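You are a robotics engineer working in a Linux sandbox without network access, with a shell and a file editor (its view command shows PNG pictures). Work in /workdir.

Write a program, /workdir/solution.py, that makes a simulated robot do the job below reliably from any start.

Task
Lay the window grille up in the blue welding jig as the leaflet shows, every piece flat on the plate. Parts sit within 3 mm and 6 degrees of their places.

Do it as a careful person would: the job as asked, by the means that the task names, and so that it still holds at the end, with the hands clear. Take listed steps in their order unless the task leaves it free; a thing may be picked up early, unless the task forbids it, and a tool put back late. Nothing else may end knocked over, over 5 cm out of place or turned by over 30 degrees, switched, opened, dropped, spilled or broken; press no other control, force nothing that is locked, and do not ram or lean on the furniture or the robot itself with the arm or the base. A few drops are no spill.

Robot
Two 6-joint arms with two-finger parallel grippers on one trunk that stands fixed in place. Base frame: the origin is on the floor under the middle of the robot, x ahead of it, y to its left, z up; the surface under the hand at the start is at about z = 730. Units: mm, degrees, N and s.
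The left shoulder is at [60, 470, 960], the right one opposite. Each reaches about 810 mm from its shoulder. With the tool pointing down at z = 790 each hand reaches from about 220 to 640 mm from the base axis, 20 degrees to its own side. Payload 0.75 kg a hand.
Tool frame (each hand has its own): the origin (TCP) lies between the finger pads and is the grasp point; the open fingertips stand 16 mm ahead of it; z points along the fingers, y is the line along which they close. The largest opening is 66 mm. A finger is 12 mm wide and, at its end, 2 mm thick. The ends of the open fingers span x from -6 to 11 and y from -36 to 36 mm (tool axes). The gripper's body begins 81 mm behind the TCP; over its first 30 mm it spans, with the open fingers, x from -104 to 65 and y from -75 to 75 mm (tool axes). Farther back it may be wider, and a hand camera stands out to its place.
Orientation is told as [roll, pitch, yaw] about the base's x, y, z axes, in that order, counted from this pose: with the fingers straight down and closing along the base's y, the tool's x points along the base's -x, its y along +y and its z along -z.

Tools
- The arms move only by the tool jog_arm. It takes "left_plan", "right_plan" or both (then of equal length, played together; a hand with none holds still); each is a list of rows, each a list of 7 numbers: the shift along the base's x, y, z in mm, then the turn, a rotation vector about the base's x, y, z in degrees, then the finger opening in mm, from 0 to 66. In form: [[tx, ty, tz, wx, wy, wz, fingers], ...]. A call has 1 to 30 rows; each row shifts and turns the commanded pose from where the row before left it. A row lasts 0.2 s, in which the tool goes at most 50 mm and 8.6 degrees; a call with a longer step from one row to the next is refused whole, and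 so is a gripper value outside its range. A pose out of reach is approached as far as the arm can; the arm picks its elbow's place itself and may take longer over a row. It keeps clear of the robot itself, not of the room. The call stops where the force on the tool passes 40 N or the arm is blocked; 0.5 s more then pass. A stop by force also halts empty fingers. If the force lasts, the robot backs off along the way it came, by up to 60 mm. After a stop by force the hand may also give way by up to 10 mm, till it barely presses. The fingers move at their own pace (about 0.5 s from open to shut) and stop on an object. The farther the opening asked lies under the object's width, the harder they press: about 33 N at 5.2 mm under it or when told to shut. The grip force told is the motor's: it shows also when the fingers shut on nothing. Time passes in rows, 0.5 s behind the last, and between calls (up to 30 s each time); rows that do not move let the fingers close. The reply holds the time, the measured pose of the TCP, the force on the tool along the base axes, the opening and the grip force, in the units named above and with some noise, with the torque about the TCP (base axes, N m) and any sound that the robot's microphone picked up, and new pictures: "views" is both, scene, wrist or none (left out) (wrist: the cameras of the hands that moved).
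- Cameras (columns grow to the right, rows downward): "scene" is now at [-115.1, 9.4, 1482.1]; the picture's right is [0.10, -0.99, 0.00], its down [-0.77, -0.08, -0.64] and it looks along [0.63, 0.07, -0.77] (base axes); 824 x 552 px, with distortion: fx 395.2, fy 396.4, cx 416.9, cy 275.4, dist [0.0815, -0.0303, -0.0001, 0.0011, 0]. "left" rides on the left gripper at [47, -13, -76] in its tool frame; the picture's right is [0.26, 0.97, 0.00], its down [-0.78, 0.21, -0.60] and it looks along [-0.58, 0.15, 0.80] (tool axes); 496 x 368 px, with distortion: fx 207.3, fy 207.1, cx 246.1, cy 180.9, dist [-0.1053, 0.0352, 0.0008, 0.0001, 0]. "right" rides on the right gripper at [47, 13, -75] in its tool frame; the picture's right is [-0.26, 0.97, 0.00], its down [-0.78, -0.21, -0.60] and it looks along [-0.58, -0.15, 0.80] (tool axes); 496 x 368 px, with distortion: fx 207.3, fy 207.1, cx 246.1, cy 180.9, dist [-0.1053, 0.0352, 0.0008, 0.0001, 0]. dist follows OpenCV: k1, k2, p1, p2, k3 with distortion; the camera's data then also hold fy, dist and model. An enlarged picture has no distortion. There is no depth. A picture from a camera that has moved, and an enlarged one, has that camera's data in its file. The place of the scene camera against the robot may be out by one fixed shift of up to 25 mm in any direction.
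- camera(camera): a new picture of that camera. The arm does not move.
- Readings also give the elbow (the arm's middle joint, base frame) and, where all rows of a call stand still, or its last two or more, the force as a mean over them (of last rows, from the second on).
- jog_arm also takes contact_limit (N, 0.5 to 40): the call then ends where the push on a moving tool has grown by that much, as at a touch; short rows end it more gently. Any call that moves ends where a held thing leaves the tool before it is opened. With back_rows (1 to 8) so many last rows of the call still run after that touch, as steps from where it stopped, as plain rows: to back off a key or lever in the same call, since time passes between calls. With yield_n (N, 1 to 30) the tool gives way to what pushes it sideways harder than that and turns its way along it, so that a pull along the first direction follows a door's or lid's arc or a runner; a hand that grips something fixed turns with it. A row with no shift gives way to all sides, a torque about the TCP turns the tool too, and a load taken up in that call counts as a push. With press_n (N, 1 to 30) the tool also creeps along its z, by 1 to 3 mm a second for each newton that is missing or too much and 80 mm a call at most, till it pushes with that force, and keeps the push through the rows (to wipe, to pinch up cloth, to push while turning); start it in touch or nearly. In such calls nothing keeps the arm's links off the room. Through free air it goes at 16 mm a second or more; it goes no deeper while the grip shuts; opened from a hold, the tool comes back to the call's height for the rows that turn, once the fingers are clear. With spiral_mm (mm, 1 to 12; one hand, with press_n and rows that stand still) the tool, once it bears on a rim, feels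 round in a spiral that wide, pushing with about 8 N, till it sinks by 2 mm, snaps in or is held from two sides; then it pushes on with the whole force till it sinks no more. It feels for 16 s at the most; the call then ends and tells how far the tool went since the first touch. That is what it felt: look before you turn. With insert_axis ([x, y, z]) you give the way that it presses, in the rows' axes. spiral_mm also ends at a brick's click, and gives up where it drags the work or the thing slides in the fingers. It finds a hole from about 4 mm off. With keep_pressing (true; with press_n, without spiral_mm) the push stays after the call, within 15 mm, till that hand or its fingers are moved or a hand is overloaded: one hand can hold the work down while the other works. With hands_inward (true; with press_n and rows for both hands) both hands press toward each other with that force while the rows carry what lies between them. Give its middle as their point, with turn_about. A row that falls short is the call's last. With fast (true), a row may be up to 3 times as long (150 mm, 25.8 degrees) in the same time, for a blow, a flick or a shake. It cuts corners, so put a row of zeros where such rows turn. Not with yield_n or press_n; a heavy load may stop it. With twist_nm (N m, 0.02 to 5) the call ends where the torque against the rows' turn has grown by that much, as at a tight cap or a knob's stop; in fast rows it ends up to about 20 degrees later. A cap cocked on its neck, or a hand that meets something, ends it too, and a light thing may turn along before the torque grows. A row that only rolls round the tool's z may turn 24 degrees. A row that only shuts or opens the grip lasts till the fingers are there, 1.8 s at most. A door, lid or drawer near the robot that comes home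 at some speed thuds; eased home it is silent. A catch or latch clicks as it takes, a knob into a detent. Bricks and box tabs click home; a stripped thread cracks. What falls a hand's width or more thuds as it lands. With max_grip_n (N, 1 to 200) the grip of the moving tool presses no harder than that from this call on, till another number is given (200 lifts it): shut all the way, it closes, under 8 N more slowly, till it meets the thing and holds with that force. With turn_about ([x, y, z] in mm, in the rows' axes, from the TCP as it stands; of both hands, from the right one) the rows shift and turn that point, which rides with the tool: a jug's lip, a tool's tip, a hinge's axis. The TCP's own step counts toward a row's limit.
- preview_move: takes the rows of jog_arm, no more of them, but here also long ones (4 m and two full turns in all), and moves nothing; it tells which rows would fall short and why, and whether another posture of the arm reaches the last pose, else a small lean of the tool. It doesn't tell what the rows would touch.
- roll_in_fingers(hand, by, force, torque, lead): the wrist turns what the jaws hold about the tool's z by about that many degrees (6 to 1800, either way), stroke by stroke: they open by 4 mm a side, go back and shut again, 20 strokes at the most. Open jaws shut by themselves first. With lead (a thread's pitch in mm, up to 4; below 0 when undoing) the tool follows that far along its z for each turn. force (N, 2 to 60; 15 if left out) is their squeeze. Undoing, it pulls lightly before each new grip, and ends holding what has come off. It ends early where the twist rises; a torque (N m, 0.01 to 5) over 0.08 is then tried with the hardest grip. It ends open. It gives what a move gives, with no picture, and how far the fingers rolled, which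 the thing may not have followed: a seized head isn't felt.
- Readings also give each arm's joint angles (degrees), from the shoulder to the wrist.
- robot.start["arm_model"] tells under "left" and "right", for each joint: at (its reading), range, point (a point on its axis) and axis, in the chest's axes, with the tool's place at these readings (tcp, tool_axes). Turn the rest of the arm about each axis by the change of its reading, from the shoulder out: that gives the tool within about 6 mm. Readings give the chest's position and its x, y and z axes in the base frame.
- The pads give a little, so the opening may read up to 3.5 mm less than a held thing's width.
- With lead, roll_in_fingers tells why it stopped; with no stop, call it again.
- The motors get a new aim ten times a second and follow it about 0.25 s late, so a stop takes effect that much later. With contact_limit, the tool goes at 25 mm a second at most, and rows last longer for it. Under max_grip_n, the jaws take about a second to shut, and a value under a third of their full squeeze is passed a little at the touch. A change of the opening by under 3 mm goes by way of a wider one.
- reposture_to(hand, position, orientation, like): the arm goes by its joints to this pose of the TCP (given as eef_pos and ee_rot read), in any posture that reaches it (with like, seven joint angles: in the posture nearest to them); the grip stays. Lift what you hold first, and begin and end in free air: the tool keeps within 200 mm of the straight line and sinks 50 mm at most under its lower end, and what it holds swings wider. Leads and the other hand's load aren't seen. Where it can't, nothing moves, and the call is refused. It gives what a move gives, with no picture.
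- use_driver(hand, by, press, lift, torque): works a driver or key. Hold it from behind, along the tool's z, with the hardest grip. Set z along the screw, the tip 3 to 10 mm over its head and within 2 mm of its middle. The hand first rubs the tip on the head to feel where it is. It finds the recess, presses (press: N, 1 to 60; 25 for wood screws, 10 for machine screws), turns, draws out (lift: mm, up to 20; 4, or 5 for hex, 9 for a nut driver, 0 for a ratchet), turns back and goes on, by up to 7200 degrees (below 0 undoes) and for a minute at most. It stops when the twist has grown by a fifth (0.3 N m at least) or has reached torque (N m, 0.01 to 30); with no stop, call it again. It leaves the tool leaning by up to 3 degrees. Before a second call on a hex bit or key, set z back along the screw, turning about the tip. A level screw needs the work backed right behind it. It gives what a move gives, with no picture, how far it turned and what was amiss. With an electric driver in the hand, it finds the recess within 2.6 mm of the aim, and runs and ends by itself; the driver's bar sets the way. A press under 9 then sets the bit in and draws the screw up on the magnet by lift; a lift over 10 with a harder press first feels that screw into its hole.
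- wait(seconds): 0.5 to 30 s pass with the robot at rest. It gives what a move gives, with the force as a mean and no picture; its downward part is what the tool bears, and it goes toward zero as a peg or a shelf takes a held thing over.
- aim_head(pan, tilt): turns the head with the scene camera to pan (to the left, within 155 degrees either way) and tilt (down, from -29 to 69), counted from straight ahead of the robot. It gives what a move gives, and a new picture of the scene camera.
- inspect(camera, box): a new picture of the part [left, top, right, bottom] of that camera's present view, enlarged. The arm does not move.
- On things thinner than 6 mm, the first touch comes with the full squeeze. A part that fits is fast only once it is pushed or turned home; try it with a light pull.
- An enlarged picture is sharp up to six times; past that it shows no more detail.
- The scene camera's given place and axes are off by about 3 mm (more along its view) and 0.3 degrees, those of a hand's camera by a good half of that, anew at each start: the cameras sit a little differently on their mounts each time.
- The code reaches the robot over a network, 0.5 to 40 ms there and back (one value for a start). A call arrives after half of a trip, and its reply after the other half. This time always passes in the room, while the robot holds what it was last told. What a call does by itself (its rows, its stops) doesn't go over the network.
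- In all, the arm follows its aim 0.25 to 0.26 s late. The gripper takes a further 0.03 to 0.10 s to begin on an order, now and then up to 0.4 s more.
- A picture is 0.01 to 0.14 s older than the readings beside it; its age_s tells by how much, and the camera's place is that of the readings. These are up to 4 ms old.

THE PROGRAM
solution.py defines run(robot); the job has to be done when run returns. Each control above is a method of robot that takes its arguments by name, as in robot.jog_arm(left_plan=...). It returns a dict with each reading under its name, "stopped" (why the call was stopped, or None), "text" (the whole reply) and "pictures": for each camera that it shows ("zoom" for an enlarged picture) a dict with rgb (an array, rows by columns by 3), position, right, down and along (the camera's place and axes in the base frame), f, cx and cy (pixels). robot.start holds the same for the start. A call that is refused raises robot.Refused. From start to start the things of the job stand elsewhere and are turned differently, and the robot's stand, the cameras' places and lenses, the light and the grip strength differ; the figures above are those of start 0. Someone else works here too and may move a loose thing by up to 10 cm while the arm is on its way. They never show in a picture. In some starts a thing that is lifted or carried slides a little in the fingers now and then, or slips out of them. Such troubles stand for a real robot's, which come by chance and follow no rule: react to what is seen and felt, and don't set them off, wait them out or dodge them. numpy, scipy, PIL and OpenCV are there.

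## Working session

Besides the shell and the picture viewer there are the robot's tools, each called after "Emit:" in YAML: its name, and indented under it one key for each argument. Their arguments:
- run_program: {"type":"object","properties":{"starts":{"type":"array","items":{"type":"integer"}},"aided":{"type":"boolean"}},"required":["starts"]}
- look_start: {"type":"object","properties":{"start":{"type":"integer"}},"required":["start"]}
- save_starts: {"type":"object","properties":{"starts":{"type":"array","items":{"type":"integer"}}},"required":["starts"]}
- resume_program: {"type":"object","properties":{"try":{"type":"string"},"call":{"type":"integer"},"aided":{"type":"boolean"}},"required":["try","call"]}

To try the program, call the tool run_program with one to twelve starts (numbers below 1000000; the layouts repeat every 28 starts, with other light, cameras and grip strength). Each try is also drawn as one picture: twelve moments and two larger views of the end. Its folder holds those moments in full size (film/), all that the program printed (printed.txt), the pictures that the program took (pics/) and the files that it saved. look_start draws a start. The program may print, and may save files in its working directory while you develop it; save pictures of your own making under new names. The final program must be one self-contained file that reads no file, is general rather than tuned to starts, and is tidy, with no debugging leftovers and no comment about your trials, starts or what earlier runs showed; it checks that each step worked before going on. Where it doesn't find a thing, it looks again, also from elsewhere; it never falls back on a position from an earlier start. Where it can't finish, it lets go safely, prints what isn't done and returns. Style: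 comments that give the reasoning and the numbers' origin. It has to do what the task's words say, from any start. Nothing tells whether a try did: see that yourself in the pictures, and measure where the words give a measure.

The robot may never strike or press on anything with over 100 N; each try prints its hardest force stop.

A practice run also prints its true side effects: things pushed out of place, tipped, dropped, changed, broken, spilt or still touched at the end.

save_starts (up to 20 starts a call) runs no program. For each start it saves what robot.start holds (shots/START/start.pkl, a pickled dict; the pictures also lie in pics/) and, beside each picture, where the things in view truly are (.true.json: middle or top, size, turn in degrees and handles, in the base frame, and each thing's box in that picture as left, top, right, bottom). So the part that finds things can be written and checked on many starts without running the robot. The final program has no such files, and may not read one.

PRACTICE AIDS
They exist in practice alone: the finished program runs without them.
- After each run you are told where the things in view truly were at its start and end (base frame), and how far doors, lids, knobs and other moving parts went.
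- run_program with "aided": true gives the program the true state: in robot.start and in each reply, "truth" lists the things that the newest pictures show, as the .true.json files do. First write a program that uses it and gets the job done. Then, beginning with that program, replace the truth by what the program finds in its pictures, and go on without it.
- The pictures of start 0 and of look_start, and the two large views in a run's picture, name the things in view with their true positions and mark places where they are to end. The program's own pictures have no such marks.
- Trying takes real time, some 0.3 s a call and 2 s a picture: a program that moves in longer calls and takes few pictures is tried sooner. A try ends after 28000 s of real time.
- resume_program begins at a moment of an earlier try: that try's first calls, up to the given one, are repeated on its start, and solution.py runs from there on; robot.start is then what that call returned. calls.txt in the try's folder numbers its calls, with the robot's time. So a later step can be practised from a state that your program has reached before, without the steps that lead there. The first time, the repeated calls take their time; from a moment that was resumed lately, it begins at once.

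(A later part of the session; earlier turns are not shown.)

```bash
cd /workdir; tail -c +28900 src/60_job.py; cat src/45_finding.py; cat src/50_arm.py | head -c 15000
```

```text
)
                tidy = True
                if self.step():
                    print("The grille is laid up.")
                    return
            except (Trouble, self.robot.Refused) as trouble:
                print("Trouble:", trouble)
                tidy, patience = False, patience - 1
                if patience < 0:
                    break
        self.give_up()

    def give_up(self):
        """Lets go, takes the hands clear and tells what is left to do."""
        if self.jig is None:
            print("Not done: nothing is laid, as the jig was not found.")
            return
        for action in [lambda arm=arm: self.let_go(arm) for arm in self.arms * 2] + [self.park]:
            try:
                action()
            except (Trouble, self.robot.Refused) as trouble:
                print("Trouble:", trouble)
        left = ["a %s is not in its place" % slot.kind.name for slot in self.empty_slots()]
        print("Not done:", "; ".join(left or ["the jig is filled, but not back where it stood"]))


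def run(robot):
    Job(robot).work()


# ----------------------------------------------------------------------------------------------
# Finding the jig, the board and the parts with no guess to start from.
# ----------------------------------------------------------------------------------------------

TABLE_Z = 730.0
LYING = spread((3, 3, 0.3), (0.2, 0.2, 2))            # doubt of a part that lies flat on a known level
LEANING = spread((3, 3, 1), 3)


def within_reach(points):
    """The arms reach 810 mm; what lies beyond, like the leaflet's drawings, is no part of the job."""
    return np.min([norm(points[:, :2] - shoulder[:2], axis=1) for shoulder in SHOULDERS.values()], 0) < 810


def levelled(pose, z):
    return shift(pose[0, 3], pose[1, 3], z) @ turn(z=heading(pose))


def flat_poses(x, y, z, yaw):
    poses = np.tile(np.eye(4), (len(x), 1, 1))
    poses[:, :3, :3] = about(2, yaw)
    poses[:, 0, 3], poses[:, 1, 3], poses[:, 2, 3] = x, y, z
    return poses


def rough_jig(view, z):
    """The jig from its blue plate. Its apparent size tells its height if z is only roughly known."""
    log = cv2.GaussianBlur(np.log(view.rgb.astype(np.float32) + 14), (0, 0), 2)
    blue = log[..., 2] - log[..., 0]
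    # Halfway between the bluest hundredth of the picture and its greyer parts, whatever the cast.
    mask = blue > np.percentile(blue, [75, 99]).mean()
    count, labels, stats, _ = cv2.connectedComponentsWithStats(mask.astype(np.uint8))
    if count < 2:
        return None
    pixels = np.argwhere(labels == 1 + np.argmax(stats[1:, cv2.CC_STAT_AREA]))[:, ::-1]
    outline = cv2.convexHull(pixels.astype(np.float32))[:, 0]
    for _ in range(3):
        (x, y), (a, b), angle = cv2.minAreaRect(view.at_height(outline, z)[:, :2].astype(np.float32))
        # The plate's near face shows below its top and adds some 9 mm.
        z = view.pose[2, 3] - (view.pose[2, 3] - z) * (290 + 250 + 9) / (a + b)
    return shift(x + 4, y, z) @ turn(z=angle + 90 * (b > a))


def guesses(view, body, rest, lying, count, region=None):
    """Likely poses of a body, best first, with their scores.

    Each guess puts a random point of the body's top outline on a random edge pixel, turned to
    run along that edge. lying is how the body is turned over, and rest(poses) lays a stack of
    level poses down on whatever is under them.
    """
    strength, angle = view.ridges()
    rows, columns = np.nonzero(strength > 0.55)
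    pixels, angle = np.c_[columns, rows].astype(float), angle[rows, columns]
    if region is not None:
        inside = region(pixels)
        pixels, angle = pixels[inside], angle[inside]
    if len(pixels) == 0:
        return np.zeros((0, 4, 4)), np.zeros(0)
    pick = RANDOM.integers(len(pixels), size=count)
    pixels, run = pixels[pick], np.c_[-np.sin(angle[pick]), np.cos(angle[pick])]
    edges = body[0][0].edges[:, :2] @ lying[:3, :3].T
    edges = edges[edges[..., 2].min(1) > edges[..., 2].max() - 0.1]
    lengths = norm(edges[:, 1] - edges[:, 0], axis=1)
    edges = edges[RANDOM.choice(len(edges), count, p=lengths / lengths.sum())]
    along = edges[:, 1] - edges[:, 0]
    anchor = edges[:, 0] + along * RANDOM.random((count, 1))
    yaw = 180 * RANDOM.integers(2, size=count) - np.degrees(np.arctan2(along[:, 1], along[:, 0]))
    height, middle = rest(shift(*view.at_height(pixels[:1], TABLE_Z)[0])[None])[0, 2, 3], None
    for _ in range(3):
        spot = view.at_height(pixels, height)
        if middle is None:
            way = view.at_height(pixels + run, height) - spot
            yaw = yaw + np.degrees(np.arctan2(way[:, 1], way[:, 0]))
            middle = spot - (about(2, yaw) @ anchor[..., None])[..., 0]
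        else:
            middle = middle + spot - reached
        poses = rest(flat_poses(middle[:, 0], middle[:, 1], 0, yaw))
        reached = carry(poses, anchor[:, None])[:, 0]
        height = reached[:, 2]
    poses = poses @ lying
    # What shows of the body depends on the side it is seen from, so guesses are scored in groups.
    eye = carry(inv(poses), view.pose[None, :3, 3])[:, 0]
    group = np.rint(unit(eye) * 2.5) @ [1, 7, 49]
    scores = np.zeros(count)
    spacing = max(shape.radius for shape, _ in body) / 8 + 2.5
    for key in np.unique(group):
        members = np.flatnonzero(group == key)
        typical = members[np.argmin(norm(view.pixels(poses[members, :3, 3]) - view.size / 2, axis=1))]
        points, tangents = view.marks(body, poses[typical], spacing)
        if len(points) > 8:
            scores[members] = view.match(points, tangents, poses[members], 5)
    order = np.argsort(-scores)
    return poses[order], scores[order]


def distinct(poses, count, apart):
    """The first poses of a stack that lie apart by so much along and across themselves."""
    chosen = []
    while len(poses) and len(chosen) < count:
        chosen.append(poses[0])
        offset = poses[:, :3, 3] - poses[0, :3, 3]
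        along = offset @ poses[0, :3, 0]
        poses = poses[(abs(along) > apart[0]) | (norm(offset, axis=1) ** 2 - along ** 2 > apart[1] ** 2)]
    return chosen


def resting(ground, points):
    """Lays level poses of a part down on the ground, flat or leaning on whatever is under them."""
    half = points.max(0)
    rim = points[ConvexHull(points[:, :2]).vertices, :2]
    rim = np.r_[rim, rim[:1]]
    along = np.r_[0, np.cumsum(norm(np.diff(rim, axis=0), axis=1))]
    foot = np.column_stack([np.interp(np.linspace(0, along[-1], 44)[1:], along, v) for v in rim.T]) / half[:2]

    def rest(poses):
        heights = ground.under(carry(poses, np.c_[foot * (half[:2] - 1), np.zeros(len(foot))]), 1)
        lows, rises = heights.max(1), np.zeros((len(poses), 2))
        # The underside is tipped, in ever smaller steps, about its highest support, and the tilt that
        # has the middle lowest is kept. Where flat and tipped are within 1 mm, either may be the case.
        uneven = np.flatnonzero(np.ptp(heights, axis=1) > 2)
        heights, rise = heights[uneven], np.zeros((len(uneven), 2))
        least = lows[uneven] + half[2] + RANDOM.uniform(-1, 1, len(uneven))
        needed = heights
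        for step in 7 * 0.85 ** np.arange(16):
            rise = rise + step * foot[needed.argmax(1)]
            rise *= np.minimum(0.55 / norm(rise / half[:2] + 1e-9, axis=1, keepdims=True), 1)      # 33 degrees
            needed = heights - rise @ foot.T
            middle = needed.max(1) + half[2] * np.sqrt(1 - ((rise / half[:2]) ** 2).sum(1))
            better = middle < least
            least[better], lows[uneven[better]], rises[uneven[better]] = middle[better], needed.max(1)[better], rise[better]
        angles = np.arcsin(rises / half[:2])
        tilted = poses.copy()
        tilted[:, :3, :3] = poses[:, :3, :3] @ Rotation.from_rotvec(np.c_[angles[:, 1], -angles[:, 0], 0 * lows]).as_matrix()
        tilted[:, 2, 3] = lows
        return tilted @ shift(z=half[2])
    return rest


def overlap(first, first_pose, second, second_pose):
    """Whether two parts would be in each other's room, by more than the errors of seeing."""
    hulls = [cv2.convexHull(carry(pose, kind.shape.points)[:, :2].astype(np.float32))
             for kind, pose in ((first, first_pose), (second, second_pose))]
    return (abs(first_pose[2, 3] - second_pose[2, 3]) < 15
            and cv2.intersectConvexConvex(*hulls)[0] > 0.22 * min(map(cv2.contourArea, hulls)))


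def worth(fit):
    """Edge found counts for a sighting and edge missed against it, so a part beats a piece of itself."""
    return (fit.support - 0.45) * fit.seen


def sightings(view, kind, ground, region):
    """Fits of one kind of part wherever it might lie."""
    fits = []
    for lying in [np.eye(4)] + [turn(x=90), turn(x=-90)] * kind.is_mitred:
        rest = resting(ground, carry(lying, kind.shape.points))
        poses, scores = guesses(view, kind.body, rest, lying, 25000 if kind.is_round else 60000, region)
        # A ring seen edge on would match any pair of lines.
        edge_on = (abs((unit(view.pose[:3, 3] - poses[:, :3, 3]) * poses[:, :3, 2]).sum(1)) < 0.25) & (not kind.is_tube)
        poses = poses[(scores > 0.4) & within_reach(poses[:, :3, 3]) & ~edge_on]
        level = abs(poses[:, 2, :3]).max(1) > 0.9999
        # Near an edge a level and a leaning guess can look alike, so both get their chance.
        for some, count, doubt in ((poses[level], 10, LYING), (poses[~level], 7, LEANING)):
            for pose in distinct(some, count, (max(kind.shape.radius * 0.7, 14), 14)):
                fits.append(Fit(kind.body, pose, doubt, [view]))
    return fits


def chosen(options, wanted, taken):
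    """The best sightings that overlap neither each other nor what is taken, as many of a kind as wanted."""
    found = []
    for kind, fit in sorted(options, key=lambda option: -worth(option[1])):
        if (fit.support > 0.5 and fit.seen > 250 and sum(other is kind for other, _ in found) < wanted[kind]
                and not any(overlap(kind, fit.pose, *other) for other in taken + found)):
            found.append((kind, fit.pose))
    return found


def find_bench(view, table_z):
    """The jig and the board. Also sets the view's camera level, which its given pose is not quite."""
    guess = rough_jig(view, table_z + 2 * SLAB)
    if guess is None:
        return None
    fits = [Fit(JIG, guess @ turn(z=angle), spread((5, 5, 8), (0.4, 0.4, 1.5)), [view]) for angle in (0, 90)]
    fit = max(fits, key=lambda fit: fit.support)
    if fit.support < 0.5:
        return None
    jig = fit.pose
    poses, _ = guesses(view, BOARD, lambda poses: shift(z=jig[2, 3] - SLAB) @ poses, np.eye(4), 30000)
    poses = poses[(abs(carry(inv(poses), jig[None, :3, 3])[:, 0, :2]) < BOARD_HALF).all(1)]
    fits = [Fit(BOARD, pose, spread((4, 4, 2), (0.3, 0.3, 0.7)), [view]) for pose in distinct(poses, 5, (12, 8))]
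    if not fits or max(map(worth, fits)) < 100:
        return None
    board = max(fits, key=worth).pose
    for _ in range(2):
        # Jig and board as one body span most of the picture and fix the camera's tilt and height well.
        jig, board = levelled(jig, jig[2, 3]), levelled(board, jig[2, 3] - SLAB)
        both = Fit(JIG + placed(BOARD, inv(jig) @ board), jig, spread(4, 0.4), [view], search=False).pose
        view.pose = levelled(both, both[2, 3]) @ inv(both) @ view.pose
        board = levelled(levelled(both, 0) @ inv(jig) @ board, both[2, 3] - SLAB)
        flat = spread((2, 2, 0.01), (0.01, 0.01, 0.3))
        jig = Fit(JIG, levelled(both, both[2, 3]), flat, [view], search=False).pose
        board = Fit(BOARD, board, flat, [view], search=False).pose
    return jig, board


class Head:
    """The scene camera. It stays in one pose, and that pose defines the world."""

    def __init__(self, robot, pan, tilt_down):
        self.robot = robot
        lens = robot.aim_head(pan=pan, tilt=tilt_down)["pictures"]["scene"]
        self.told = self.pose = given_pose(lens)
        self.size = np.array(lens["rgb"].shape[1::-1])
        self.f, self.centre, self.bulge = lens["f"], np.array([lens["cx"], lens["cy"]]), lens.get("dist", (0, 0))[:2]

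    def span(self, points):
        """The corners of the box that holds these points in the camera's own, distorted picture."""
        local = carry(inv(self.told), points)
        flat = local[:, :2] / local[:, 2:]
        square_radius = np.minimum((flat ** 2).sum(1, keepdims=True), 2.5)
        pixels = flat * (1 + square_radius * (self.bulge[0] + square_radius * self.bulge[1])) * self.f + self.centre
        return pixels.min(0), pixels.max(0)

    def enlarged(self, middle, size):
        corner = np.clip(middle - size / 2, 0, self.size - size)
        return self.robot.inspect(camera="scene", box=[int(v) for v in (*corner, *corner + size)])["pictures"]["zoom"]

    def look(self, points, cover):
        """A view round these points; it is sharp up to six times."""
        low, high = self.span(points)
        share = np.clip(((high - low + 16) / self.size).max(), 1 / 6, 1)
        return View(self.enlarged((low + high) / 2, self.size * share), self.pose, cover)

    def survey(self):
        """All of the bench that the arms can reach, in six overlapping enlargements."""
        low, high = self.span(corners((220, 890), (-650, 620), [740]))
        size = self.size * min(max((high - low) / self.size / (2.8, 1.9)), 1)
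        middles = itertools.product(*(np.linspace(low[k] + size[k] / 2, high[k] - size[k] / 2, 3 - k) for k in (0, 1)))
        return View(stitched([self.enlarged(np.array(middle), size) for middle in middles]), self.pose)


# ----------------------------------------------------------------------------------------------
# An arm. Its readings are some degrees off, so it learns its errors from pictures of the jig, and
# its joints stick, so its commands are given ahead of where it is to go.
# ----------------------------------------------------------------------------------------------

class Trouble(Exception):
    """A step did not go as planned, and the bench has to be looked at again."""


# A joint comes to rest SAG + BAND short of its command when it was rising, and SAG - BAND when it
# was falling. Both were measured by moving each joint to and fro; the shoulder's grow with the
# reach and are given for half a metre.
SAG = np.array([0, -1.33, -0.52, -0.1, 0, 0.05])
BAND = np.array([0.28, 0.8, 0.42, 0.15, 0.15, 0.2])
# How large the errors may be: six joint zeros and the shoulder's flex for each metre of reach, in
# degrees, and the scene camera's shift against the robot in mm.
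ERRORS = np.array([1.5, 1.5, 1.5, 2.5, 2.5, 2.5, 2.0, 10, 10, 12])
HAND_BOX = [70, 0, 426, 264]             # the part of a hand's picture that lies round the fingertips
OPEN = 66.0


def reach_of(q):
    """How far out from the shoulder the wrist stands, in metres."""
    return (UPPER_ARM * np.sin(np.radians(q[..., 1])) + FOREARM * np.sin(np.radians(q[..., 1] + q[..., 2]))) / 1000


def friction(q):
    """SAG and BAND in a posture."""
    return np.array([SAG, BAND]) * [1, 2 * reach_of(q), 1, 1, 1, 1]


def about_point(doubt, point, pose):
    """A doubt whose turns are about this point, as the doubt of the pose."""
    lever = np.eye(6)
    lever[:3, 3:] = np.radians(np.cross(np.eye(3), pose[:3, 3] - point)).T
    return lever @ doubt


class Arm:
    def __init__(self, robot, side):
        self.robot, self.side = robot, side
        self.errors, self.covariance = np.zeros(len(ERRORS)), np.diag(ERRORS ** 2)
        self.calibrated = False
        self.read(robot.start)
        self.told_mount = self.mount = inv(self.reading) @ given_pose(robot.start["pictures"][side])
        self.command, self.opening, self.slack, self.extra = None, OPEN, np.zeros(6), 0
        self.astray = True                   # whether the command is only roughly known, as after a stop
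        self.part = self.grasp = None        # what the hand holds, and the tool's pose in that part's frame

    def read(self, reply):
        self.reading = shift(*reply[self.side + "_eef_pos"])
        angles = Rotation.from_euler("xyz", reply[self.side + "_ee_rot"], degrees=True)
        self.reading[:3, :3] = angles.as_matrix() @ DOWN[:3, :3]
        self.width, self.angles = reply[self.side + "_gripper_width"], list(reply[self.side + "_joint angles"])

    # ---- Where the arm is

    @property
    def q(self):
        return joints(self.side, self.reading)

    @property
    def pose(self):
        return self.truly(self.q)

    @staticmethod
    def bent(q, errors):
        """How far the joints truly lie from the angles q that they read."""
        return errors[:6] + np.multiply.outer(reach_of(q) - 0.5, errors[6] * np.eye(6)[1])

    def truly(self, q, errors=None):
        """The tool's pose, in the scene camera's world, when the joints read q."""
        errors = self.errors if errors is None else errors
        return shift(*errors[7:]) @ forward(self.side, q + self.bent(q, errors))

    def solve(self, poses):
        """The reverse of truly()."""
        q = joints(self.side, shift(*-self.errors[7:]) @ poses)
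        return np.where(q[..., 2:3] > 0, q - self.bent(q - self.errors[:6], self.errors), q)

    def body(self):
        """Forearm and hand, for what they hide."""
        q = self.q
        upper = turn(z=q[0]) @ turn(y=q[1])
        elbow = shift(*(SHOULDERS[self.side] + self.errors[7:])) @ upper @ shift(z=UPPER_ARM) @ turn(y=q[2] - 90)
        return [(LINK, elbow)] + placed(finger_body(self.width) + [(PALM, np.eye(4))], self.pose)

    # ---- What its camera shows

    def picture(self):
        picture = self.robot.inspect(camera=self.side, box=HAND_BOX)["pictures"]["zoom"]
        self.reading = given_pose(picture) @ inv(self.told_mount)          # the arm creeps while it waits
        return picture

    def view(self, picture, q):
        tool = self.truly(q)
        view = View(picture, tool @ self.mount, placed(finger_body(self.width), tool))
        view.q = q
        return view

    def look(self):
        picture = self.picture()
        return self.view(picture, self.q)

    def fit_mount(self, pictures):
        """The camera's place on the hand, which is told up to 3 mm wrong, from the open fingers.

        The fingers are what stays dark in all of several pictures.
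        """
        grey = cv2.GaussianBlur(np.max([p["rgb"].mean(2) for p in pictures], 0), (0, 0), 0.7).astype(np.uint8)
        level = cv2.threshold(grey, 0, 255, cv2.THRESH_OTSU)[0]
        outline = np.dstack([100 + 100 * np.clip(2 * grey.astype(float) / level - 1.5, 0, 1)] * 3)
        view = View(dict(pictures[0], rgb=outline), self.told_mount)
        fit = Fit(finger_body(OPEN, BLADES), np.eye(4), spread(2, 0.03), [view])
        if fit.support > 0.45:
            self.mount = inv(fit.pose) @ self.told_mount

    def slopes(self, q, pose):
        """How each error moves the pose at which the camera shows a thing."""
        told = self.truly(q)
        return np.array([gap(pose, told @ inv(self.truly(q, self.errors + 0.01 * step)) @ pose)
                         for step in np.eye(len(ERRORS))]).T / 0.01

    def doubt(self, q, pose):
        """How far from its pose the camera may show a thing; 0.8 mm and 0.12 degrees cannot be learnt."""
        slopes, play = self.slopes(q, pose), about_point(spread(0.8, 0.12), self.truly(q)[:3, 3], pose)
        return np.linalg.cholesky(slopes @ self.covariance @ slopes.T + play @ play.T)

    def learn(self, view, body, pose):
        """Corrects the errors by a view of a body whose pose is known, as a Kalman filter does.

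        Gives the body's pose as this arm now sees it, or None if the view does not show it.
        """
        doubt = self.doubt(view.q, pose)
        fit = Fit(body, pose, doubt, [view])
        for _ in range(12 if norm(doubt[:3]) > 8 else 1):
            if fit.support > 0.62:
                break
            other = Fit(body, nudged(pose, 0.8 * doubt @ RANDOM.normal(size=6)), 0.6 * doubt, [view])
            other = Fit(body, other.pose, 0.5 * doubt, [view], search=False)
            fit = max(fit, other, key=worth)
        if fit.support < 0.5 or fit.seen < 100:
            return None
        before = doubt @ doubt.T
        gain = self.covariance @ self.slopes(view.q, pose).T @ inv(before)
        local = inv(view.pose) @ fit.pose
        self.errors = self.errors + gain @ gap(pose, fit.pose)
        self.covariance = self.covariance - gain @ (before - fit.covariance) @ gain.T
        moved = self.truly(view.q) @ self.mount @ inv(view.pose)
        view.pose, view.cover = moved @ view.pose, placed(view.cover, moved)
        return view.pose @ local

    # ---- How it moves

    def rows(self, path, afresh=False):
        """Rows that take the joints through a path of angles.

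        A joint that turns back is first led across its band. Of the lag that friction does not explain,
        about half lasts from one short move to the next; after a touch or over a long way none: afresh.
        """
        last, rows = self.q, []
        lag = joints(self.side, self.command) - last
        sag, band = friction(last)
        if afresh:
            self.slack = np.clip(lag - sag, -band, band)
        self.extra = 0 if afresh else 0.4 * self.extra + 0.6 * (lag - sag - self.slack)
        for q in path:
            sag, band = friction(q)
            self.slack, last = np.clip(self.slack + 12 * (q - last), -band, band), q
            step = gap(self.command, forward(self.side, q + sag + self.slack + self.extra))
            count = int(max(norm(step[:3]) / 48, norm(step[3:]) / 8.2)) + 1
            step = np.r_[(step[:3] / count).round(1), (step[3:] / count).round(2)]     # as the robot rounds them
            for _ in range(count):
                rows.append([*step.tolist(), self.opening])
                self.command = nudged(self.command, step)
        return rows

    def line(self, *goals, pace=6):
        """Joint angles along straight ways through poses, at pace mm or a third as many degrees a row."""
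        poses = []
        for start, goal in zip((self.pose,) + goals, goals):
            way = gap(start, goal)
            count = int(max(norm(way[:3]), 3 * norm(way[3:])) / pace) + 1
            poses += [*scattered(start, np.outer(np.arange(1, count + 1) / count, way))] + [goal] * (len(goals) > 1)
        path = self.solve(np.array(poses))
        if leeway(path[-1]) < -8:
            raise Trouble("a pose is out of reach")
        return path

    def slide(self, *goals, pace=6):
        """A short, fine move. A shoulder that turns back loses its way by some millimetres, so where
        it would have to rise by a trifle it stays, and the other joints make up for it."""
        path = self.line(*goals, pace=pace)
        rise = np.maximum.accumulate(np.r_[self.q[1], path[:, 1]])[1:] - path[:, 1]
        if self.slack[1] > 0 and 0 < rise.max() < 0.8:
            tip = self.truly(path[-1] + np.r_[np.zeros((1, 6)), 0.01 * np.eye(6)]) @ shift(*TIP)
            effects = np.array([gap(tip[0], pose) * [1, 1, 0.5, 1, 1, 2] for pose in tip[1:]]).T
            amends = np.linalg.lstsq(np.delete(effects, 1, 1), -effects[:, 1], rcond=None)[0]
            path += np.outer(rise, np.insert(amends, 1, 1))
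        play({self: self.rows(path)})

    def miss(self, goal):
        """What the fingertips still lack to a pose."""
        return gap(self.pose @ shift(*TIP), goal @ shift(*TIP))

    def pressing(self):
        """How many mm deeper the command lies than friction explains; each is worth about a newton."""
        sag, band = friction(self.q)
        lag = joints(self.side, self.command) - self.q - sag
        return -self.miss(self.truly(self.q + lag - np.clip(lag, -band, band)))[2]

    def home_in(self, goal, lowest):
        """Comes over a pose exactly, in steps that each sink a little, down to lowest mm over it."""
        for _ in range(5):
            miss = self.miss(goal)
            if norm(miss[:2]) < 0.7 and norm(miss[3:]) < 0.8:
                break
            self.slide(shift(z=max(-miss[2] - 3, lowest)) @ goal)

    def sink(self, goal):
        """Comes down on a pose. A long move ends some millimetres astray, so a short one follows it."""
        if self.miss(goal)[2] < -8:
            self.slide(shift(z=5) @ goal)
        self.slide(goal, pace=3)

    def lowest(self, poses):
        """The height of the lowest point of hand and load at each pose."""
        points = np.concatenate([carry(place, shape.points) for shape, place in finger_body(OPEN)] + [PALM.points])
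        if self.part is not None:
            points = np.r_[points, carry(inv(self.grasp), self.part.kind.shape.points)]
        return carry(poses, points)[..., 2].min(-1)

    def over(self, pose, z):
        """The pose raised till nothing of hand and load lies below z."""
        return shift(z=max(z - self.lowest(pose), 0)) @ pose

    def rise(self, z):
        """Straight up. The shoulder's band is crossed first, or the elbow would dip the hand."""
        goal = self.over(self.pose, z)
        if goal[2, 3] > self.pose[2, 3] + 6:
            play({self: self.rows(np.r_[[self.q - 0.15 * np.eye(6)[1]], self.line(goal, pace=12)], afresh=True)})

    def travel(self, goal, z):
        """Goes joint by joint to a pose, with hand and load above z till it comes down on it."""
        self.rise(z)
        top = self.over(shift(z=12) @ goal, z)
        start, end = self.q, self.solve(top)
        if leeway(end) < -8:
            raise Trouble("a pose is out of reach")
        # At 20 degrees a second, with a soft start and end, a load does not swing in the fingers.
        share = np.linspace(0, 1, int(abs(end - start).max() / 4) + 4)[1:]
        share = share - np.sin(2 * np.pi * share) / (4 * np.pi)
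        poses = self.truly(start + np.outer(share, end - start))
        poses[:, 2, 3] += np.maximum(z - self.lowest(poses), 0)
        down = scattered(top, np.outer([0, 0.4, 0.7, 1, 1], gap(top, goal)))
        play({self: self.rows(self.solve(np.r_[poses, down]), afresh=True)})

    def fingers(self, opening):
        """Opens or shuts the hand in three steps, so that it does not flick a part away."""
        steps = np.linspace(np.clip(self.width, 0, OPEN), opening, 4)[1:].round(1)
        self.opening = float(steps[-1])
        play({self: [[0] * 6 + [float(step)] for step in steps]})

    def take_command(self, pose):
        """Goes to a pose as the robot reads it. That is the one way to know the command for sure."""
        angles = Rotation.from_matrix(pose[:3, :3] @ DOWN[:3, :3].T).as_euler("xyz", degrees=True).round(1)
        self.command, self.astray = shift(*pose[:3, 3].round(1)), False
        self.command[:3, :3] = Rotation.from_euler("xyz", angles, degrees=True).as_matrix() @ DOWN[:3, :3]
        self.read(self.robot.reposture_to(hand=self.side, position=self.command[:3, 3].tolist(),
                                          orientation=angles.tolist(), like=self.angles))


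def play(plans):
    """Runs the rows of one arm, or of both together."""
    length = max(map(len, plans.values()))
    plans = {arm: rows + [[0] * 6 + [arm.opening]] * (length - len(rows)) for arm, rows in plans.items()}
    for i in range(0, length, 30):
        reply = next(iter(plans)).robot.jog_arm(
            views="none", **{arm.side + "_plan": rows[i:i + 30] for arm, rows in plans.items()})
        for arm in plans:
            arm.read(reply)
        if reply["stopped"] or "out of reach" in reply["text"]:
            for arm in plans:
                arm.command, arm.astray = forward(arm.side, arm.q + friction(arm.q)[0]), True
            raise Trouble("the arm was stopped: " + str(reply["stopped"] or "out of reach"))
```

```bash
cd /workdir; cat src/40_vision.py; cat src/20_shapes.py
```

```text
# ----------------------------------------------------------------------------------------------
# Seeing. Light and colour differ from day to day and the steel mirrors what is round it, so things
# are known by their edges: a model's edges are laid over the picture and moved till they match.
# ----------------------------------------------------------------------------------------------

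RANDOM = np.random.default_rng(0)
BINS = 8                     # edge directions that the coarse search tells apart
FAINT = 0.020                # step in log brightness per pixel that counts as half an edge


class View:
    """An undistorted picture, its camera's pose, and what stands in the way in it."""

    def __init__(self, picture, pose, cover=()):
        self.rgb, self.f = picture["rgb"], picture["f"]
        self.centre = np.array([picture["cx"], picture["cy"]])
        self.size = np.array(self.rgb.shape[1::-1])
        self.pose, self.cover = pose, list(cover)
        # Steps in brightness and in two colour differences; the logarithm makes them
        # independent of how strong and how tinted the light is.
        log = cv2.GaussianBlur(np.log(self.rgb.astype(np.float32) + 14), (0, 0), 0.7)
        mixed = cv2.transform(log, np.array([[0.33, 0.34, 0.33], [0.9, -0.9, 0], [0.4, 0.4, -0.8]]))
        gx, gy = (cv2.Scharr(mixed, -1, *order, scale=1 / 32) for order in ((1, 0), (0, 1)))
        self.tensor = np.dstack([(gx * gx).sum(-1), (gx * gy).sum(-1), (gy * gy).sum(-1)])
        self.thin, self.maps = None, {}

    def pixels(self, points):
        local = carry(inv(self.pose), points)
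        return local[..., :2] / np.maximum(local[..., 2:], 1) * self.f + self.centre

    def at_height(self, pixels, z):
        """Where the rays of these pixels meet the height z."""
        rays = np.c_[(pixels - self.centre) / self.f, np.ones(len(pixels))] @ self.pose[:3, :3].T
        return self.pose[:3, 3] + rays * ((z - self.pose[2, 3]) / np.minimum(rays[:, 2], -0.05))[:, None]

    def mute(self, body, pose):
        """Weakens the edges of a known thing till they speak neither for nor against another."""
        mask = np.zeros(self.tensor.shape[:2], np.uint8)
        for pixel in self.pixels(carry(pose, self.marks(body, pose, 1.0)[0])):
            cv2.circle(mask, tuple(np.rint(pixel).astype(int)), 4, 1, -1)
        excess = (self.tensor[..., 0] + self.tensor[..., 2]) / (0.9 * FAINT) ** 2
        self.tensor /= np.maximum(excess * mask, 1)[..., None]
        self.thin, self.maps = None, {}

    def mute_bare(self):
        """Weakens grain and scratches: from afar, parts and their shadows are darker than the bench."""
        log = np.log(cv2.medianBlur(self.rgb, 3).astype(np.float32) + 14)
        smooth = cv2.morphologyEx(cv2.GaussianBlur(log, (0, 0), 1.5), cv2.MORPH_OPEN, np.ones((5, 5)))
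        dark = (cv2.morphologyEx(smooth, cv2.MORPH_CLOSE, np.ones((75, 75))) - log).max(-1)
        dark = cv2.dilate(cv2.erode(dark, np.ones((2, 2))), np.ones((11, 11)))
        self.tensor *= np.clip(dark / 0.14 - 0.8, 0.25, 1)[..., None] ** 2
        self.thin, self.maps = None, {}

    def ridges(self):
        """Edges thinned to one pixel: their strength from 0 to 1, and the angle of their normals."""
        if self.thin is None:
            xx, xy, yy = cv2.split(cv2.GaussianBlur(self.tensor, (0, 0), 0.6))
            step = np.sqrt(np.hypot(xx - yy, 2 * xy))
            xx, xy, yy = cv2.split(cv2.GaussianBlur(self.tensor, (0, 0), 1.3))
            angle = np.arctan2(2 * xy, xx - yy) / 2
            grid = np.indices(step.shape, np.float32)
            beside = [cv2.remap(step, grid[1] + k * np.cos(angle), grid[0] + k * np.sin(angle), cv2.INTER_LINEAR)
                      for k in (-1, 1)]
            self.thin = (step >= np.maximum(*beside)) * step ** 2 / (step ** 2 + FAINT ** 2), angle
        return self.thin

    def nearness(self, blur):
        """For each direction, a map of how near a strong edge is; it fades by e over blur pixels."""
        if blur not in self.maps:
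            strength, angle = self.ridges()
            layers, cross = [], cv2.getStructuringElement(cv2.MORPH_CROSS, (3, 3))
            for k in range(BINS):
                layer = (255 * strength * np.clip(3.6 * np.cos(2 * angle - 2 * np.pi * k / BINS) - 2.2, 0, 1))
                layer = layer.astype(np.uint8)
                for i in range(int(2.5 * blur)):
                    wider = cv2.dilate(layer, cross if i % 2 else None)
                    layer = np.maximum(layer, cv2.convertScaleAbs(wider, alpha=np.exp(-1 / blur)))
                layer[[0, -1]] = layer[:, [0, -1]] = 0            # marks beyond the picture end up here
                layers.append(layer)
            self.maps[blur] = np.array(layers)
        return self.maps[blur]

    def marks(self, body, pose, spacing):
        """Points on those edges of the body that this view shows, with the edges' directions."""
        eye = carry(inv(pose), self.pose[:3, 3])
        starts, runs, weights = [], [], []
        for shape, place in body:
            a, b, first, second = np.moveaxis(shape.edges @ place[:3, :3].T, 1, 0)
            sight = unit(eye - place[:3, 3] - a)
            first, second = (first * sight).sum(1) > 0, (second * sight).sum(1) > 0
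            weight = np.where(first & second, shape.sharp, first | second)
            starts.append(a[weight > 0] + place[:3, 3])
            runs.append((b - a)[weight > 0])
            weights.append(weight[weight > 0])
        starts, runs, weights = map(np.concatenate, (starts, runs, weights))
        # Marks are spread evenly along the edges as the eye sees them, so an edge seen end on has few.
        lengths = weights * norm(np.cross(runs, unit(eye - starts - runs / 2)), axis=1)
        ends = np.cumsum(lengths)
        along = np.arange(spacing / 2, ends[-1], spacing)
        edge = np.searchsorted(ends, along)
        points = starts[edge] + runs[edge] * ((ends[edge] - along) / lengths[edge])[:, None]
        pixels = self.pixels(carry(pose, points))
        seen = np.flatnonzero(((pixels > 4) & (pixels < self.size - 5)).all(1))
        for things, margin in ((placed(self.cover, inv(pose)), 0.7), (body, -0.12)):
            for shape, place in things:
                back = inv(place)
                seen = seen[~shape.hides(carry(back, points[seen]), carry(back, eye), margin)]
        return points[seen], unit(runs[edge[seen]])

    def match(self, points, tangents, poses, blur):
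        """For each of a stack of poses, how near its marks come to like edges, from 0 to 1."""
        local = (inv(self.pose) @ poses).astype(np.float32)
        turned = local[:, :3, :3].swapaxes(1, 2)
        x, y, z = np.moveaxis(points.astype(np.float32) @ turned + local[:, None, :3, 3], -1, 0)
        dx, dy, dz = np.moveaxis(tangents.astype(np.float32) @ turned, -1, 0)
        direction = np.rint(np.arctan2(dx * z - x * dz, y * dz - dy * z) * (BINS / np.pi)).astype(int) % BINS
        scale = self.f / np.maximum(z, 1)
        column = np.clip(x * scale + self.centre[0] + 0.5, 0, self.size[0] - 1).astype(int)
        row = np.clip(y * scale + self.centre[1] + 0.5, 0, self.size[1] - 1).astype(int)
        return self.nearness(blur)[direction, row, column] @ (shares(tangents) / 255)

    def offsets(self, points, tangents, pose, reach):
        """How far, in mm across each mark, the likeliest edge lies, and how strong it is.

        Also gives how the marks move across themselves with the pose, and a pixel's size there.
        """
        world, tangents = carry(pose, points), tangents @ pose[:3, :3].T
        sight = world - self.pose[:3, 3]
        across = unit(np.cross(sight, tangents))
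        pixels = self.pixels(world)
        run = unit(self.pixels(world + 0.1 * tangents) - pixels)
        normal = np.c_[-run[:, 1], run[:, 0]]
        pixel = 0.1 / ((self.pixels(world + 0.1 * across) - pixels) * normal).sum(1)
        width = np.maximum(reach / abs(pixel), 1.0)[:, None]
        steps = np.arange(-np.ceil(4 * width.max()) - 1, np.ceil(4 * width.max()) + 2) / 2
        profile = 0
        for side in (-1.5, 0, 1.5):
            grid = (pixels + side * run)[:, None] + normal[:, None] * steps[:, None]
            profile = profile + cv2.remap(self.tensor, grid.astype(np.float32), None, cv2.INTER_LINEAR) / 3
        xx, xy, yy = np.moveaxis(profile, -1, 0)
        nx, ny = normal[:, :1], normal[:, 1:]
        step = np.sqrt(np.maximum((xx - yy) * (nx * nx - ny * ny) + 4 * xy * nx * ny, 0))
        step = ndimage.gaussian_filter1d(step, 1.0, axis=1)
        before, here, after = step[:, :-2], step[:, 1:-1], step[:, 2:]
        strength = (here >= before) * (here > after) * here ** 2 / (here ** 2 + FAINT ** 2)
        best = np.argmax(strength * np.exp(-0.5 * (steps[1:-1] / width) ** 2), axis=1)
        before, here, after, strength = (v[np.arange(len(best)), best] for v in (before, here, after, strength))
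        found = steps[1:-1][best] + np.clip((after - before) / (2 * here - before - after + 1e-9), -1, 1) / 4
        lever = np.radians(np.cross(world - pose[:3, 3], across))
        return found * pixel, strength, np.c_[across, lever], abs(pixel)


def shares(tangents):
    """Weights that give rare directions more say: a tube's short ends tell it from a mere line."""
    weights = ((tangents @ tangents.T) ** 16).sum(1) ** -0.5
    return weights / weights.sum()


def spread(shifts, turns, frame=None):
    """How uncertain a pose is, in mm and degrees along the axes of frame (else the world's)."""
    axes = np.eye(3) if frame is None else frame[:3, :3]
    return np.kron(np.eye(2), axes) * np.r_[np.broadcast_to(shifts, 3), np.broadcast_to(turns, 3)]


def scattered(pose, changes):
    """nudged() for many rows of six numbers at once."""
    poses = np.tile(pose, (len(changes), 1, 1))
    poses[:, :3, :3] = Rotation.from_rotvec(changes[:, 3:], degrees=True).as_matrix() @ pose[:3, :3]
    poses[:, :3, 3] += changes[:, :3]
    return poses


class Fit:
    """A body's pose as the views show it, starting from a guess that is uncertain by doubt.

    support is the share of its visible edges that lie on edges of the pictures (of each picture:
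    supports), seen their length in mm, and covariance what is left of the doubt.
    """

    def __init__(self, body, guess, doubt, views, search=True):
        self.body, self.guess, self.doubt, self.views = body, guess, doubt, views
        self.spacing = np.clip(max(shape.radius for shape, _ in body) / 18, 1.5, 2.5)
        self.settle(self.search() if search else np.zeros(6))

    def search(self):
        """Tries thousands of poses at random, in ever closer swarms round the best so far."""
        marks = [view.marks(self.body, self.guess, self.spacing) for view in self.views]
        picks = [RANDOM.permutation(len(points))[:140] for points, _ in marks]
        total = sum(map(len, picks))
        best = np.zeros((1, 6))
        if total < 8:
            return best[0]
        stray = norm(np.r_[self.doubt[:3].ravel(), np.radians(self.doubt[3:].ravel()) * 40]) / 2
        for scale, count in ((1.0, 2500), (0.45, 1200), (0.22, 700), (0.1, 500)):
            tries = best[RANDOM.integers(len(best), size=count)] + scale * RANDOM.normal(size=(count, 6))
            tries = np.r_[best, tries]
            poses = scattered(self.guess, tries @ self.doubt.T)
            score = -0.004 * (tries ** 2).sum(1)
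            for view, (points, tangents), pick in zip(self.views, marks, picks):
                if len(pick):
                    pixel = norm(carry(self.guess, points).mean(0) - view.pose[:3, 3]) / view.f
                    blur = min((2, 5, 12), key=lambda b: abs(np.log(b * pixel / (0.55 * scale * stray))))
                    score += view.match(points[pick], tangents[pick], poses, blur) * len(pick) / total
            best = tries[np.argsort(-score)[:count // 60]]
        return best[0]

    def settle(self, state):
        """Weighted least squares on the nearest edges, with an ever shorter reach."""
        for i, reach in enumerate((1.2, 0.8, 0.55, 0.4, 0.3)):
            pose = nudged(self.guess, self.doubt @ state)
            if i % 2 == 0:
                marks = [view.marks(self.body, pose, self.spacing) for view in self.views]
            normal, pull, hits = np.eye(6), -state, []
            for view, (points, tangents) in zip(self.views, marks):
                if len(points) == 0:
                    hits.append(np.zeros(0))
                    continue
                offset, strength, slope, pixel = view.offsets(points, tangents, pose, reach)
                error = np.hypot(0.2, 0.4 * pixel)
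                hit = strength / (1 + (offset / np.maximum(1.3 * reach, 2 * error)) ** 4)
                # Errors go together over some 15 mm of an edge, so so much counts as one reading.
                slope = slope @ self.doubt
                weighted = slope.T * hit * self.spacing / 15 / error ** 2
                normal, pull = normal + weighted @ slope, pull + weighted @ offset
                hits.append(hit)
            state = state + np.linalg.solve(normal, pull)
        self.pose = nudged(self.guess, self.doubt @ state)
        self.covariance = self.doubt @ inv(normal) @ self.doubt.T
        self.supports = [hit @ shares(tangents) if len(hit) else 0 for hit, (_, tangents) in zip(hits, marks)]
        counts = np.array([len(hit) for hit in hits])
        self.seen, self.support = counts.sum() * self.spacing, counts @ self.supports / max(counts.sum(), 1)
        self.surprise = norm(state)

    def error(self, direction):
        """The standard deviation of the position along a direction."""
        return np.sqrt(direction @ self.covariance[:3, :3] @ direction)


def given_pose(picture):
    """The camera's pose as the picture tells it."""
    pose = shift(*picture["position"])
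    pose[:3, :3] = Rotation.from_matrix(np.array([picture[k] for k in ("right", "down", "along")]).T).as_matrix()
    return pose


def stitched(pictures):
    """Enlargements from one camera pose, joined into one wide picture."""
    f = np.mean([p["f"] for p in pictures])
    spans = np.array([(np.array([[0, 0], p["rgb"].shape[1::-1]]) - [p["cx"], p["cy"]]) * f / p["f"] for p in pictures])
    low = spans[:, 0].min(0)
    size = tuple((spans[:, 1].max(0) - low).astype(int))
    total, weights = 0, 0
    for p, span in zip(pictures, spans):
        warp = np.c_[np.eye(2) * f / p["f"], span[0] - low]
        rows, columns = (np.minimum(np.arange(n) + 1, n - np.arange(n)) for n in p["rgb"].shape[:2])
        weight = cv2.warpAffine(np.minimum.outer(rows, columns).astype(np.float32), warp, size)[..., None] + 1e-4
        total = total + weight * cv2.warpAffine(p["rgb"], warp, size, flags=cv2.INTER_CUBIC,
                                                borderMode=cv2.BORDER_REPLICATE)
        weights = weights + weight
    return dict(pictures[0], rgb=(total / weights).astype(np.uint8), f=f, cx=-low[0], cy=-low[1])


# ----------------------------------------------------------------------------------------------
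# Shapes. The sizes were measured in enlarged pictures of the parts, the jig and the gripper.
# ----------------------------------------------------------------------------------------------

class Shape:
    """A rigid thing: convex solids that hide what lies behind them, and edges that may show.

    An edge is its two ends and the normals of the two faces that meet in it.
    """

    def __init__(self, solids, edges=None, creases=True):
        hulls = [ConvexHull(points) for points in solids]
        self.solids = [hull.points[hull.vertices] for hull in hulls]
        self.points = np.concatenate(self.solids)
        self.radius = norm(self.points, axis=1).max()
        faces = [np.unique(hull.equations.round(5), axis=0) for hull in hulls]
        most = max(map(len, faces))
        self.planes = np.array([np.resize(face, (most, 4)) for face in faces])
        if edges is None:
            edges = [[*hull.points[np.delete(hull.simplices[i], k)], *hull.equations[[i, j], :3]]
                     for hull in hulls for i, others in enumerate(hull.neighbors)
                     for k, j in enumerate(others) if i < j]
        edges = np.array(edges, float)
        bend = np.degrees(np.arccos(np.clip((edges[:, 2] * edges[:, 3]).sum(1), -1, 1)))
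        self.edges, bend = edges[bend > 1], bend[bend > 1]
        # How surely an edge shows where it is no outline: a chamfer's often does not, a facet's never.
        self.sharp = creases * np.select([bend > 50, bend > 40], [1, 0.35])

    def hides(self, points, eye, margin):
        """Which points (in the shape's own frame) cannot be seen from the eye, or each from its own."""
        rays = unit(eye - points)
        near = np.flatnonzero(norm(np.cross(points, rays), axis=1) < self.radius + 2)
        hidden = np.zeros(len(points), bool)
        at_point, at_eye = (np.moveaxis(self.planes[..., :3] @ ends.T, -1, 0) + self.planes[..., 3] - margin
                            for ends in (points[near], eye[near] if eye.ndim > 1 else eye[None]))
        cross = at_point / (at_point - at_eye + 1e-12)
        enter = np.where(at_point > 0, np.where(at_eye > 0, 2, cross), 0).max(-1)
        leave = np.where(at_eye > 0, cross, 1).min(-1)
        hidden[near] = (enter < leave).any(-1)
        return hidden


def tube_shape(length, mitred):
    """Along x; a mitred tube has its long side at +y. Its round edges look like chamfers of 1.25 mm."""
    def ends(section):
        reach = np.outer(length / 2 - mitred * (10 - section[:, 1]), [1, 0, 0])
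        return section - reach, section + reach

    solids = [np.concatenate(ends(np.r_[corners([0], (-10, 10), (-8.75, 8.75)), corners([0], (-8.75, 8.75), (-10, 10))]))]
    # The bore's edges at the ends keep the outline from being mistaken for them.
    mouths = [[mouth[i - 1], mouth[i], unit(np.array([sign, -mitred, 0])), -unit((mouth[i - 1] + mouth[i]) * [0, 1, 1])]
              for sign, mouth in zip((-1, 1), ends(np.c_[np.zeros(4), square(8.5)])) for i in range(4)]
    return Shape(solids, np.r_[Shape(solids).edges, mouths])


def ring_shape(outer, inner):
    """A strip 20 mm high between two anticlockwise outlines."""
    up, solids, edges = np.array([0, 0, 1.0]), [], []
    loops = [np.c_[outline, np.zeros(len(outline))] for outline in (outer, inner)]
    for i in range(len(outer)):
        solids.append([loop[k] + up * z for loop in loops for k in (i - 1, i) for z in (-10, 10)])
        for loop, out in zip(loops, (1, -1)):
            before, a, b = loop[i - 2], loop[i - 1], loop[i]
            wall = out * unit(np.cross(b - a, up))
            edges += [[a + up * z, b + up * z, wall, np.sign(z) * up] for z in (-10, 10)]
            edges.append([a - up * 10, a + up * 10, wall, out * unit(np.cross(a - before, up))])
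    return Shape(solids, edges)


def ellipse(a, b, count=40):
    angles = np.arange(count) * 2 * np.pi / count
    return np.c_[a * np.cos(angles), b * np.sin(angles)]


def square(half):
    return np.array([[1, 1], [-1, 1], [-1, -1], [1, -1]]) * half


def box_shape(x, y, z):
    return Shape([corners(x, y, z)])


def pin_shape(radius, height):
    rings = [(1, 0), (1, height - radius), (0.8, height - 0.4 * radius), (0.35, height - 0.06 * radius)]
    return Shape([np.concatenate([np.c_[ellipse(radius * k, radius * k, 10), np.full(10, z)]
                                  for k, z in rings])])


class Kind:
    """A sort of part. Its frame is in its middle, with z up when it lies as it has to."""

    def __init__(self, name, count, shape, width, spins, rolls=(0, 180)):
        self.name, self.count, self.shape, self.width = name, count, shape, width
        self.is_tube = width == 20
        self.is_mitred = self.is_tube and len(spins) == 1
        self.is_round = len(spins) > 4
        self.spins = np.array([turn(z=angle) for angle in spins])
        self.flips = np.array([turn(y=angle) if self.is_mitred else turn(x=angle) for angle in rolls])
        self.body = [(shape, np.eye(4))]

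    def upright(self, pose):
        """Of the poses that look the same, the one whose z points up the most."""
        alike = pose @ self.flips
        return alike[np.argmax(alike[:, 2, 2])]


LONG = Kind("long mitred tube", 2, tube_shape(238.3, True), 20, [0])
SHORT = Kind("short mitred tube", 2, tube_shape(197.3, True), 20, [0])
BAR = Kind("square-cut tube", 2, tube_shape(157, False), 20, [0, 180], (0, 90, 180, 270))
SQUARE = Kind("brass square", 2, ring_shape(square(18.7), square(17)), 38, [0, 90, 180, 270])
HOOP = Kind("round hoop", 4, ring_shape(ellipse(25.85, 25.85), ellipse(24, 24)), 52, range(0, 360, 15))
OVAL = Kind("brass oval", 2, ring_shape(ellipse(38.85, 25.85), ellipse(37, 24)), 52, [0, 180])
KINDS = [LONG, SHORT, BAR, SQUARE, HOOP, OVAL]           # in the order of the leaflet's steps

# The jig's frame is in the middle of the plate's top, with x along its long side. Plate and job
# board are each 12 mm thick; the board's frame is in the middle of its top.
SLAB = 12.0
SIGNS = list(itertools.product((-1, 1), (-1, 1)))
PLATE = Shape([np.r_[corners((-145, 145), (-125, 125), (-SLAB, -1)),
                     corners((-144.2, 144.2), (-124.2, 124.2), [0])]])
BLOCK = Shape([np.r_[corners((-18, 18), (-7, 7), (0, 8)), corners((-14, 14), (-3, 3), [12])]])
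STOP_PIN, SQUARE_PIN = pin_shape(2.5, 8.2), pin_shape(2.0, 7.3)
BLOCK_PLACES = ([shift(i * 98.2, j * 107.05) for i, j in SIGNS]
                + [shift(i * 127.4, j * 77.9) @ turn(z=90) for i, j in SIGNS])
JIG = ([(PLATE, np.eye(4))] + [(BLOCK, place) for place in BLOCK_PLACES]
       + [(STOP_PIN, shift(i * x, j * 76.4)) for i, j in SIGNS for x in (23.6, 49.5, 96.75)]
       + [(SQUARE_PIN, shift(i * 73.1, j * 18.57)) for i, j in SIGNS])
BOARD_HALF = np.array([430.0, 200.0])
BOARD = [(box_shape((-430, 430), (-200, 200), (-SLAB, 0)), np.eye(4))]

# One finger in the tool's frame, with y counted outward from its gripping face: a pointed blade
# on a thick root. Each row is a section: its z, then its span in x and in y.
FINGER_SECTIONS = [(16, -0.7, 9.3, 0, 1.4), (-15, -11.3, 15.5, 2.9, 15), (-38, -18, 19, 5, 20),
                   (-48, -19, 29, 6, 24.5), (-81, -21, 21, 7, 25)]
FINGER_SOLIDS = {side: [np.concatenate([corners((x0, x1), (side * y0, side * y1), [z]) for z, x0, x1, y0, y1 in rows])
                        for rows in (FINGER_SECTIONS[:2], FINGER_SECTIONS[1:3], FINGER_SECTIONS[2:])]
                 for side in (-1, 1)}
FINGERS = {side: Shape(solids) for side, solids in FINGER_SOLIDS.items()}
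BLADES = {side: Shape(solids[:1], creases=False) for side, solids in FINGER_SOLIDS.items()}
TIP = np.array([4.3, 0.0, 16.0])                          # midway between the fingertips
# The rest of the hand: the fingers' rail, the bracket at -x, the camera at +x and the wrist.
PALM = Shape([corners((-32, 32), (-75, 75), (-115, -81)), corners((-104, 0), (-28, 28), (-150, -81)),
              corners((32, 65), (-26, 26), (-100, -68)), corners((-38, 38), (-38, 38), (-235, -115))])
LINK = box_shape((-30, 330), (-38, 38), (-38, 38))


def placed(body, pose):
    """A body (a list of shapes with their poses) moved as a whole."""
    return [(shape, pose @ place) for shape, place in body]


def finger_body(opening, shapes=FINGERS):
    return [(shapes[side], shift(y=side * opening / 2)) for side in (-1, 1)]
```

```bash
cd /workdir; cat dev/dbg.py; cat dev/go.sh dev/e.sh dev/s.sh; ls runs | tail -30; cat src/10_geometry.py src/30_kinematics.py | grep -n "^def \|^[A-Z_]* *=" 
```

```text
import json,pickle,time,sys,glob,os
from scipy.optimize import least_squares
np.set_printoptions(suppress=True,precision=2,linewidth=200,floatmode='fixed',sign=' ')
def overlay(view,items,scale=1,im=None):
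    if im is None: im=cv2.resize(view.rgb[:,:,::-1],None,fx=scale,fy=scale,interpolation=cv2.INTER_CUBIC)
    for body,pose,col in items:
        p,t=view.marks(body,pose,2.0)
        if len(p)==0: continue
        for u in (view.pixels(carry(pose,p))+.5)*scale-.5: cv2.circle(im,(int(round(u[0]*8)),int(round(u[1]*8))),6,col,-1,cv2.LINE_AA,3)
    return im
def truth(s):
    return json.load(open(f'/workdir/shots/{s%28}/pics/000_scene.true.json'))['things']
class Fake: pass
def fake_world(s):
    rb=Fake(); rb.start=pickle.load(open(f'/workdir/shots/{s}/start.pkl','rb'))
    arms=[Arm(rb,sd) for sd in('left','right')]
    tr=truth(s); T=lambda t:shift(*t['centre'])@turn(z=t['yaw'])
    jig=T([t for t in tr if t['name']=='welding jig'][0])
    b=[t for t in tr if t['name']=='white job board']; board=shift(563,b[0]['centre'][1] if b else 10,742)@turn(z=90)
    parts=[Part(k,T(t)) for t in tr for k in KINDS if k.name==t['name']]
    return arms,jig,board,parts
import io
def load_ck(path):
    class U(pickle.Unpickler):
        def persistent_load(s,i): return None if i=='robot' else KINDS[int(i[1:])] if i[0]=='k' else SLOTS[int(i[1:])] if i[0]=='s' else globals()[i[1:]]
        def find_class(s,m,n): return globals()[n] if n in('Job','Arm','Part','Head','View') else super().find_class(m,n)
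    return U(open(path,'rb')).load()
def load_f(path):
    L=pickle.load(open(path,'rb')); return [View(d,d['pose']) for d in L[:-3]],L[-3],L[-2],L[-1]
def load_pic(path):
    d=json.load(open(path[:-4]+'.json')); d['rgb']=cv2.imread(path)[:,:,::-1].copy(); return d
def survey_view(folder):
    P=stitched([load_pic(f) for f in sorted(glob.glob(folder+'/pics/*_zoom.png'))[:6]]); return View(P,given_pose(P))
SH={'long mitred tube':'LONG','short mitred tube':'SHORT','square-cut tube':'BAR','brass square':'SQUARE','round hoop':'HOOP','brass oval':'OVAL'}
#!/bin/bash
# usage: go.sh test.py args : runs a test with all src modules loaded
t=$1; shift; cat /workdir/src/[0-9]*.py /workdir/dev/dbg.py $t > /tmp/_go_$$.py; PYTHONPATH=$PYTHONPATH:/workdir/dev python3 /tmp/_go_$$.py "$@"; rm /tmp/_go_$$.py
#!/bin/bash
# only the bad news of several tries
for d in "$@"; do echo "== $d $(tail -2 $d/printed.txt | tr '\n' ' ' | cut -c1-160) laid $(grep -c 'RESULT.* ok' $d/dev.txt) put $(grep -c '\] PUT ' $d/dev.txt)"; grep -h "TROUBLE\|BAD\|LEAD False\|STOPPED\|SOUND\|Error" $d/dev.txt | sed -E 's/ +/ /g; s/\[ /[/g; s/^\[([0-9]+) [0-9]+s\]/\1/' | cut -c1-120 | tr '\n' ';'; echo; done
#!/bin/bash
# short story of a try
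grep -h "TROUBLE\|RESULT\|PICK\|PUT \|LEAD False\|STOPPED\|SOUND\|moved\|Error\|Traceback" $1/dev.txt | sed -E 's/ q \[.*//; s/ open .*//; s/ +/ /g; s/\[ /[/g; s/^\[([0-9]+) [0-9]+s\]/\1/; s/RESULT/=/; s/PICK //' | cut -c1-${2:-110}
019_start0
019_start1
019_start10
019_start11
019_start2
019_start3
019_start4
019_start5
019_start6
019_start7
019_start8
019_start9
020_start0
020_start4
020_start5
020_start8
021_start5
022_start0
023_start32
023_start33
023_start35
023_start37
023_start40
023_start41
023_start43
023_start45
023_start47
023_start48
023_start49
023_start52
17:def shift(x=0.0, y=0.0, z=0.0):
23:def turn(x=0.0, y=0.0, z=0.0):
30:def motion(v):
35:def numbers(pose):
40:def nudged(pose, v):
45:def gap(start, end):
50:def carry(pose, points):
58:def heading(pose):
62:def tilt(pose):
66:def unit(v):
70:def corners(x, y, z):
81:SHOULDERS = {"left": np.array([60.0, 470.0, 960.0]), "right": np.array([60.0, -470.0, 960.0])}
83:DOWN = turn(y=180)                       # the tool's axes when its orientation reads [0, 0, 0]
84:FLANGE = turn(y=90)[:3, :3]              # the tool's axes in those of the last joint
86:JOINT_LOW = np.array([-150, -60, 16, -100, 12, -168])
87:JOINT_HIGH = np.array([150, 80.5, 135, 100, 120, 168])
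90:def about(axis, degrees):
100:def forward(side, q):
114:def joints(side, pose):
130:def leeway(q):
```

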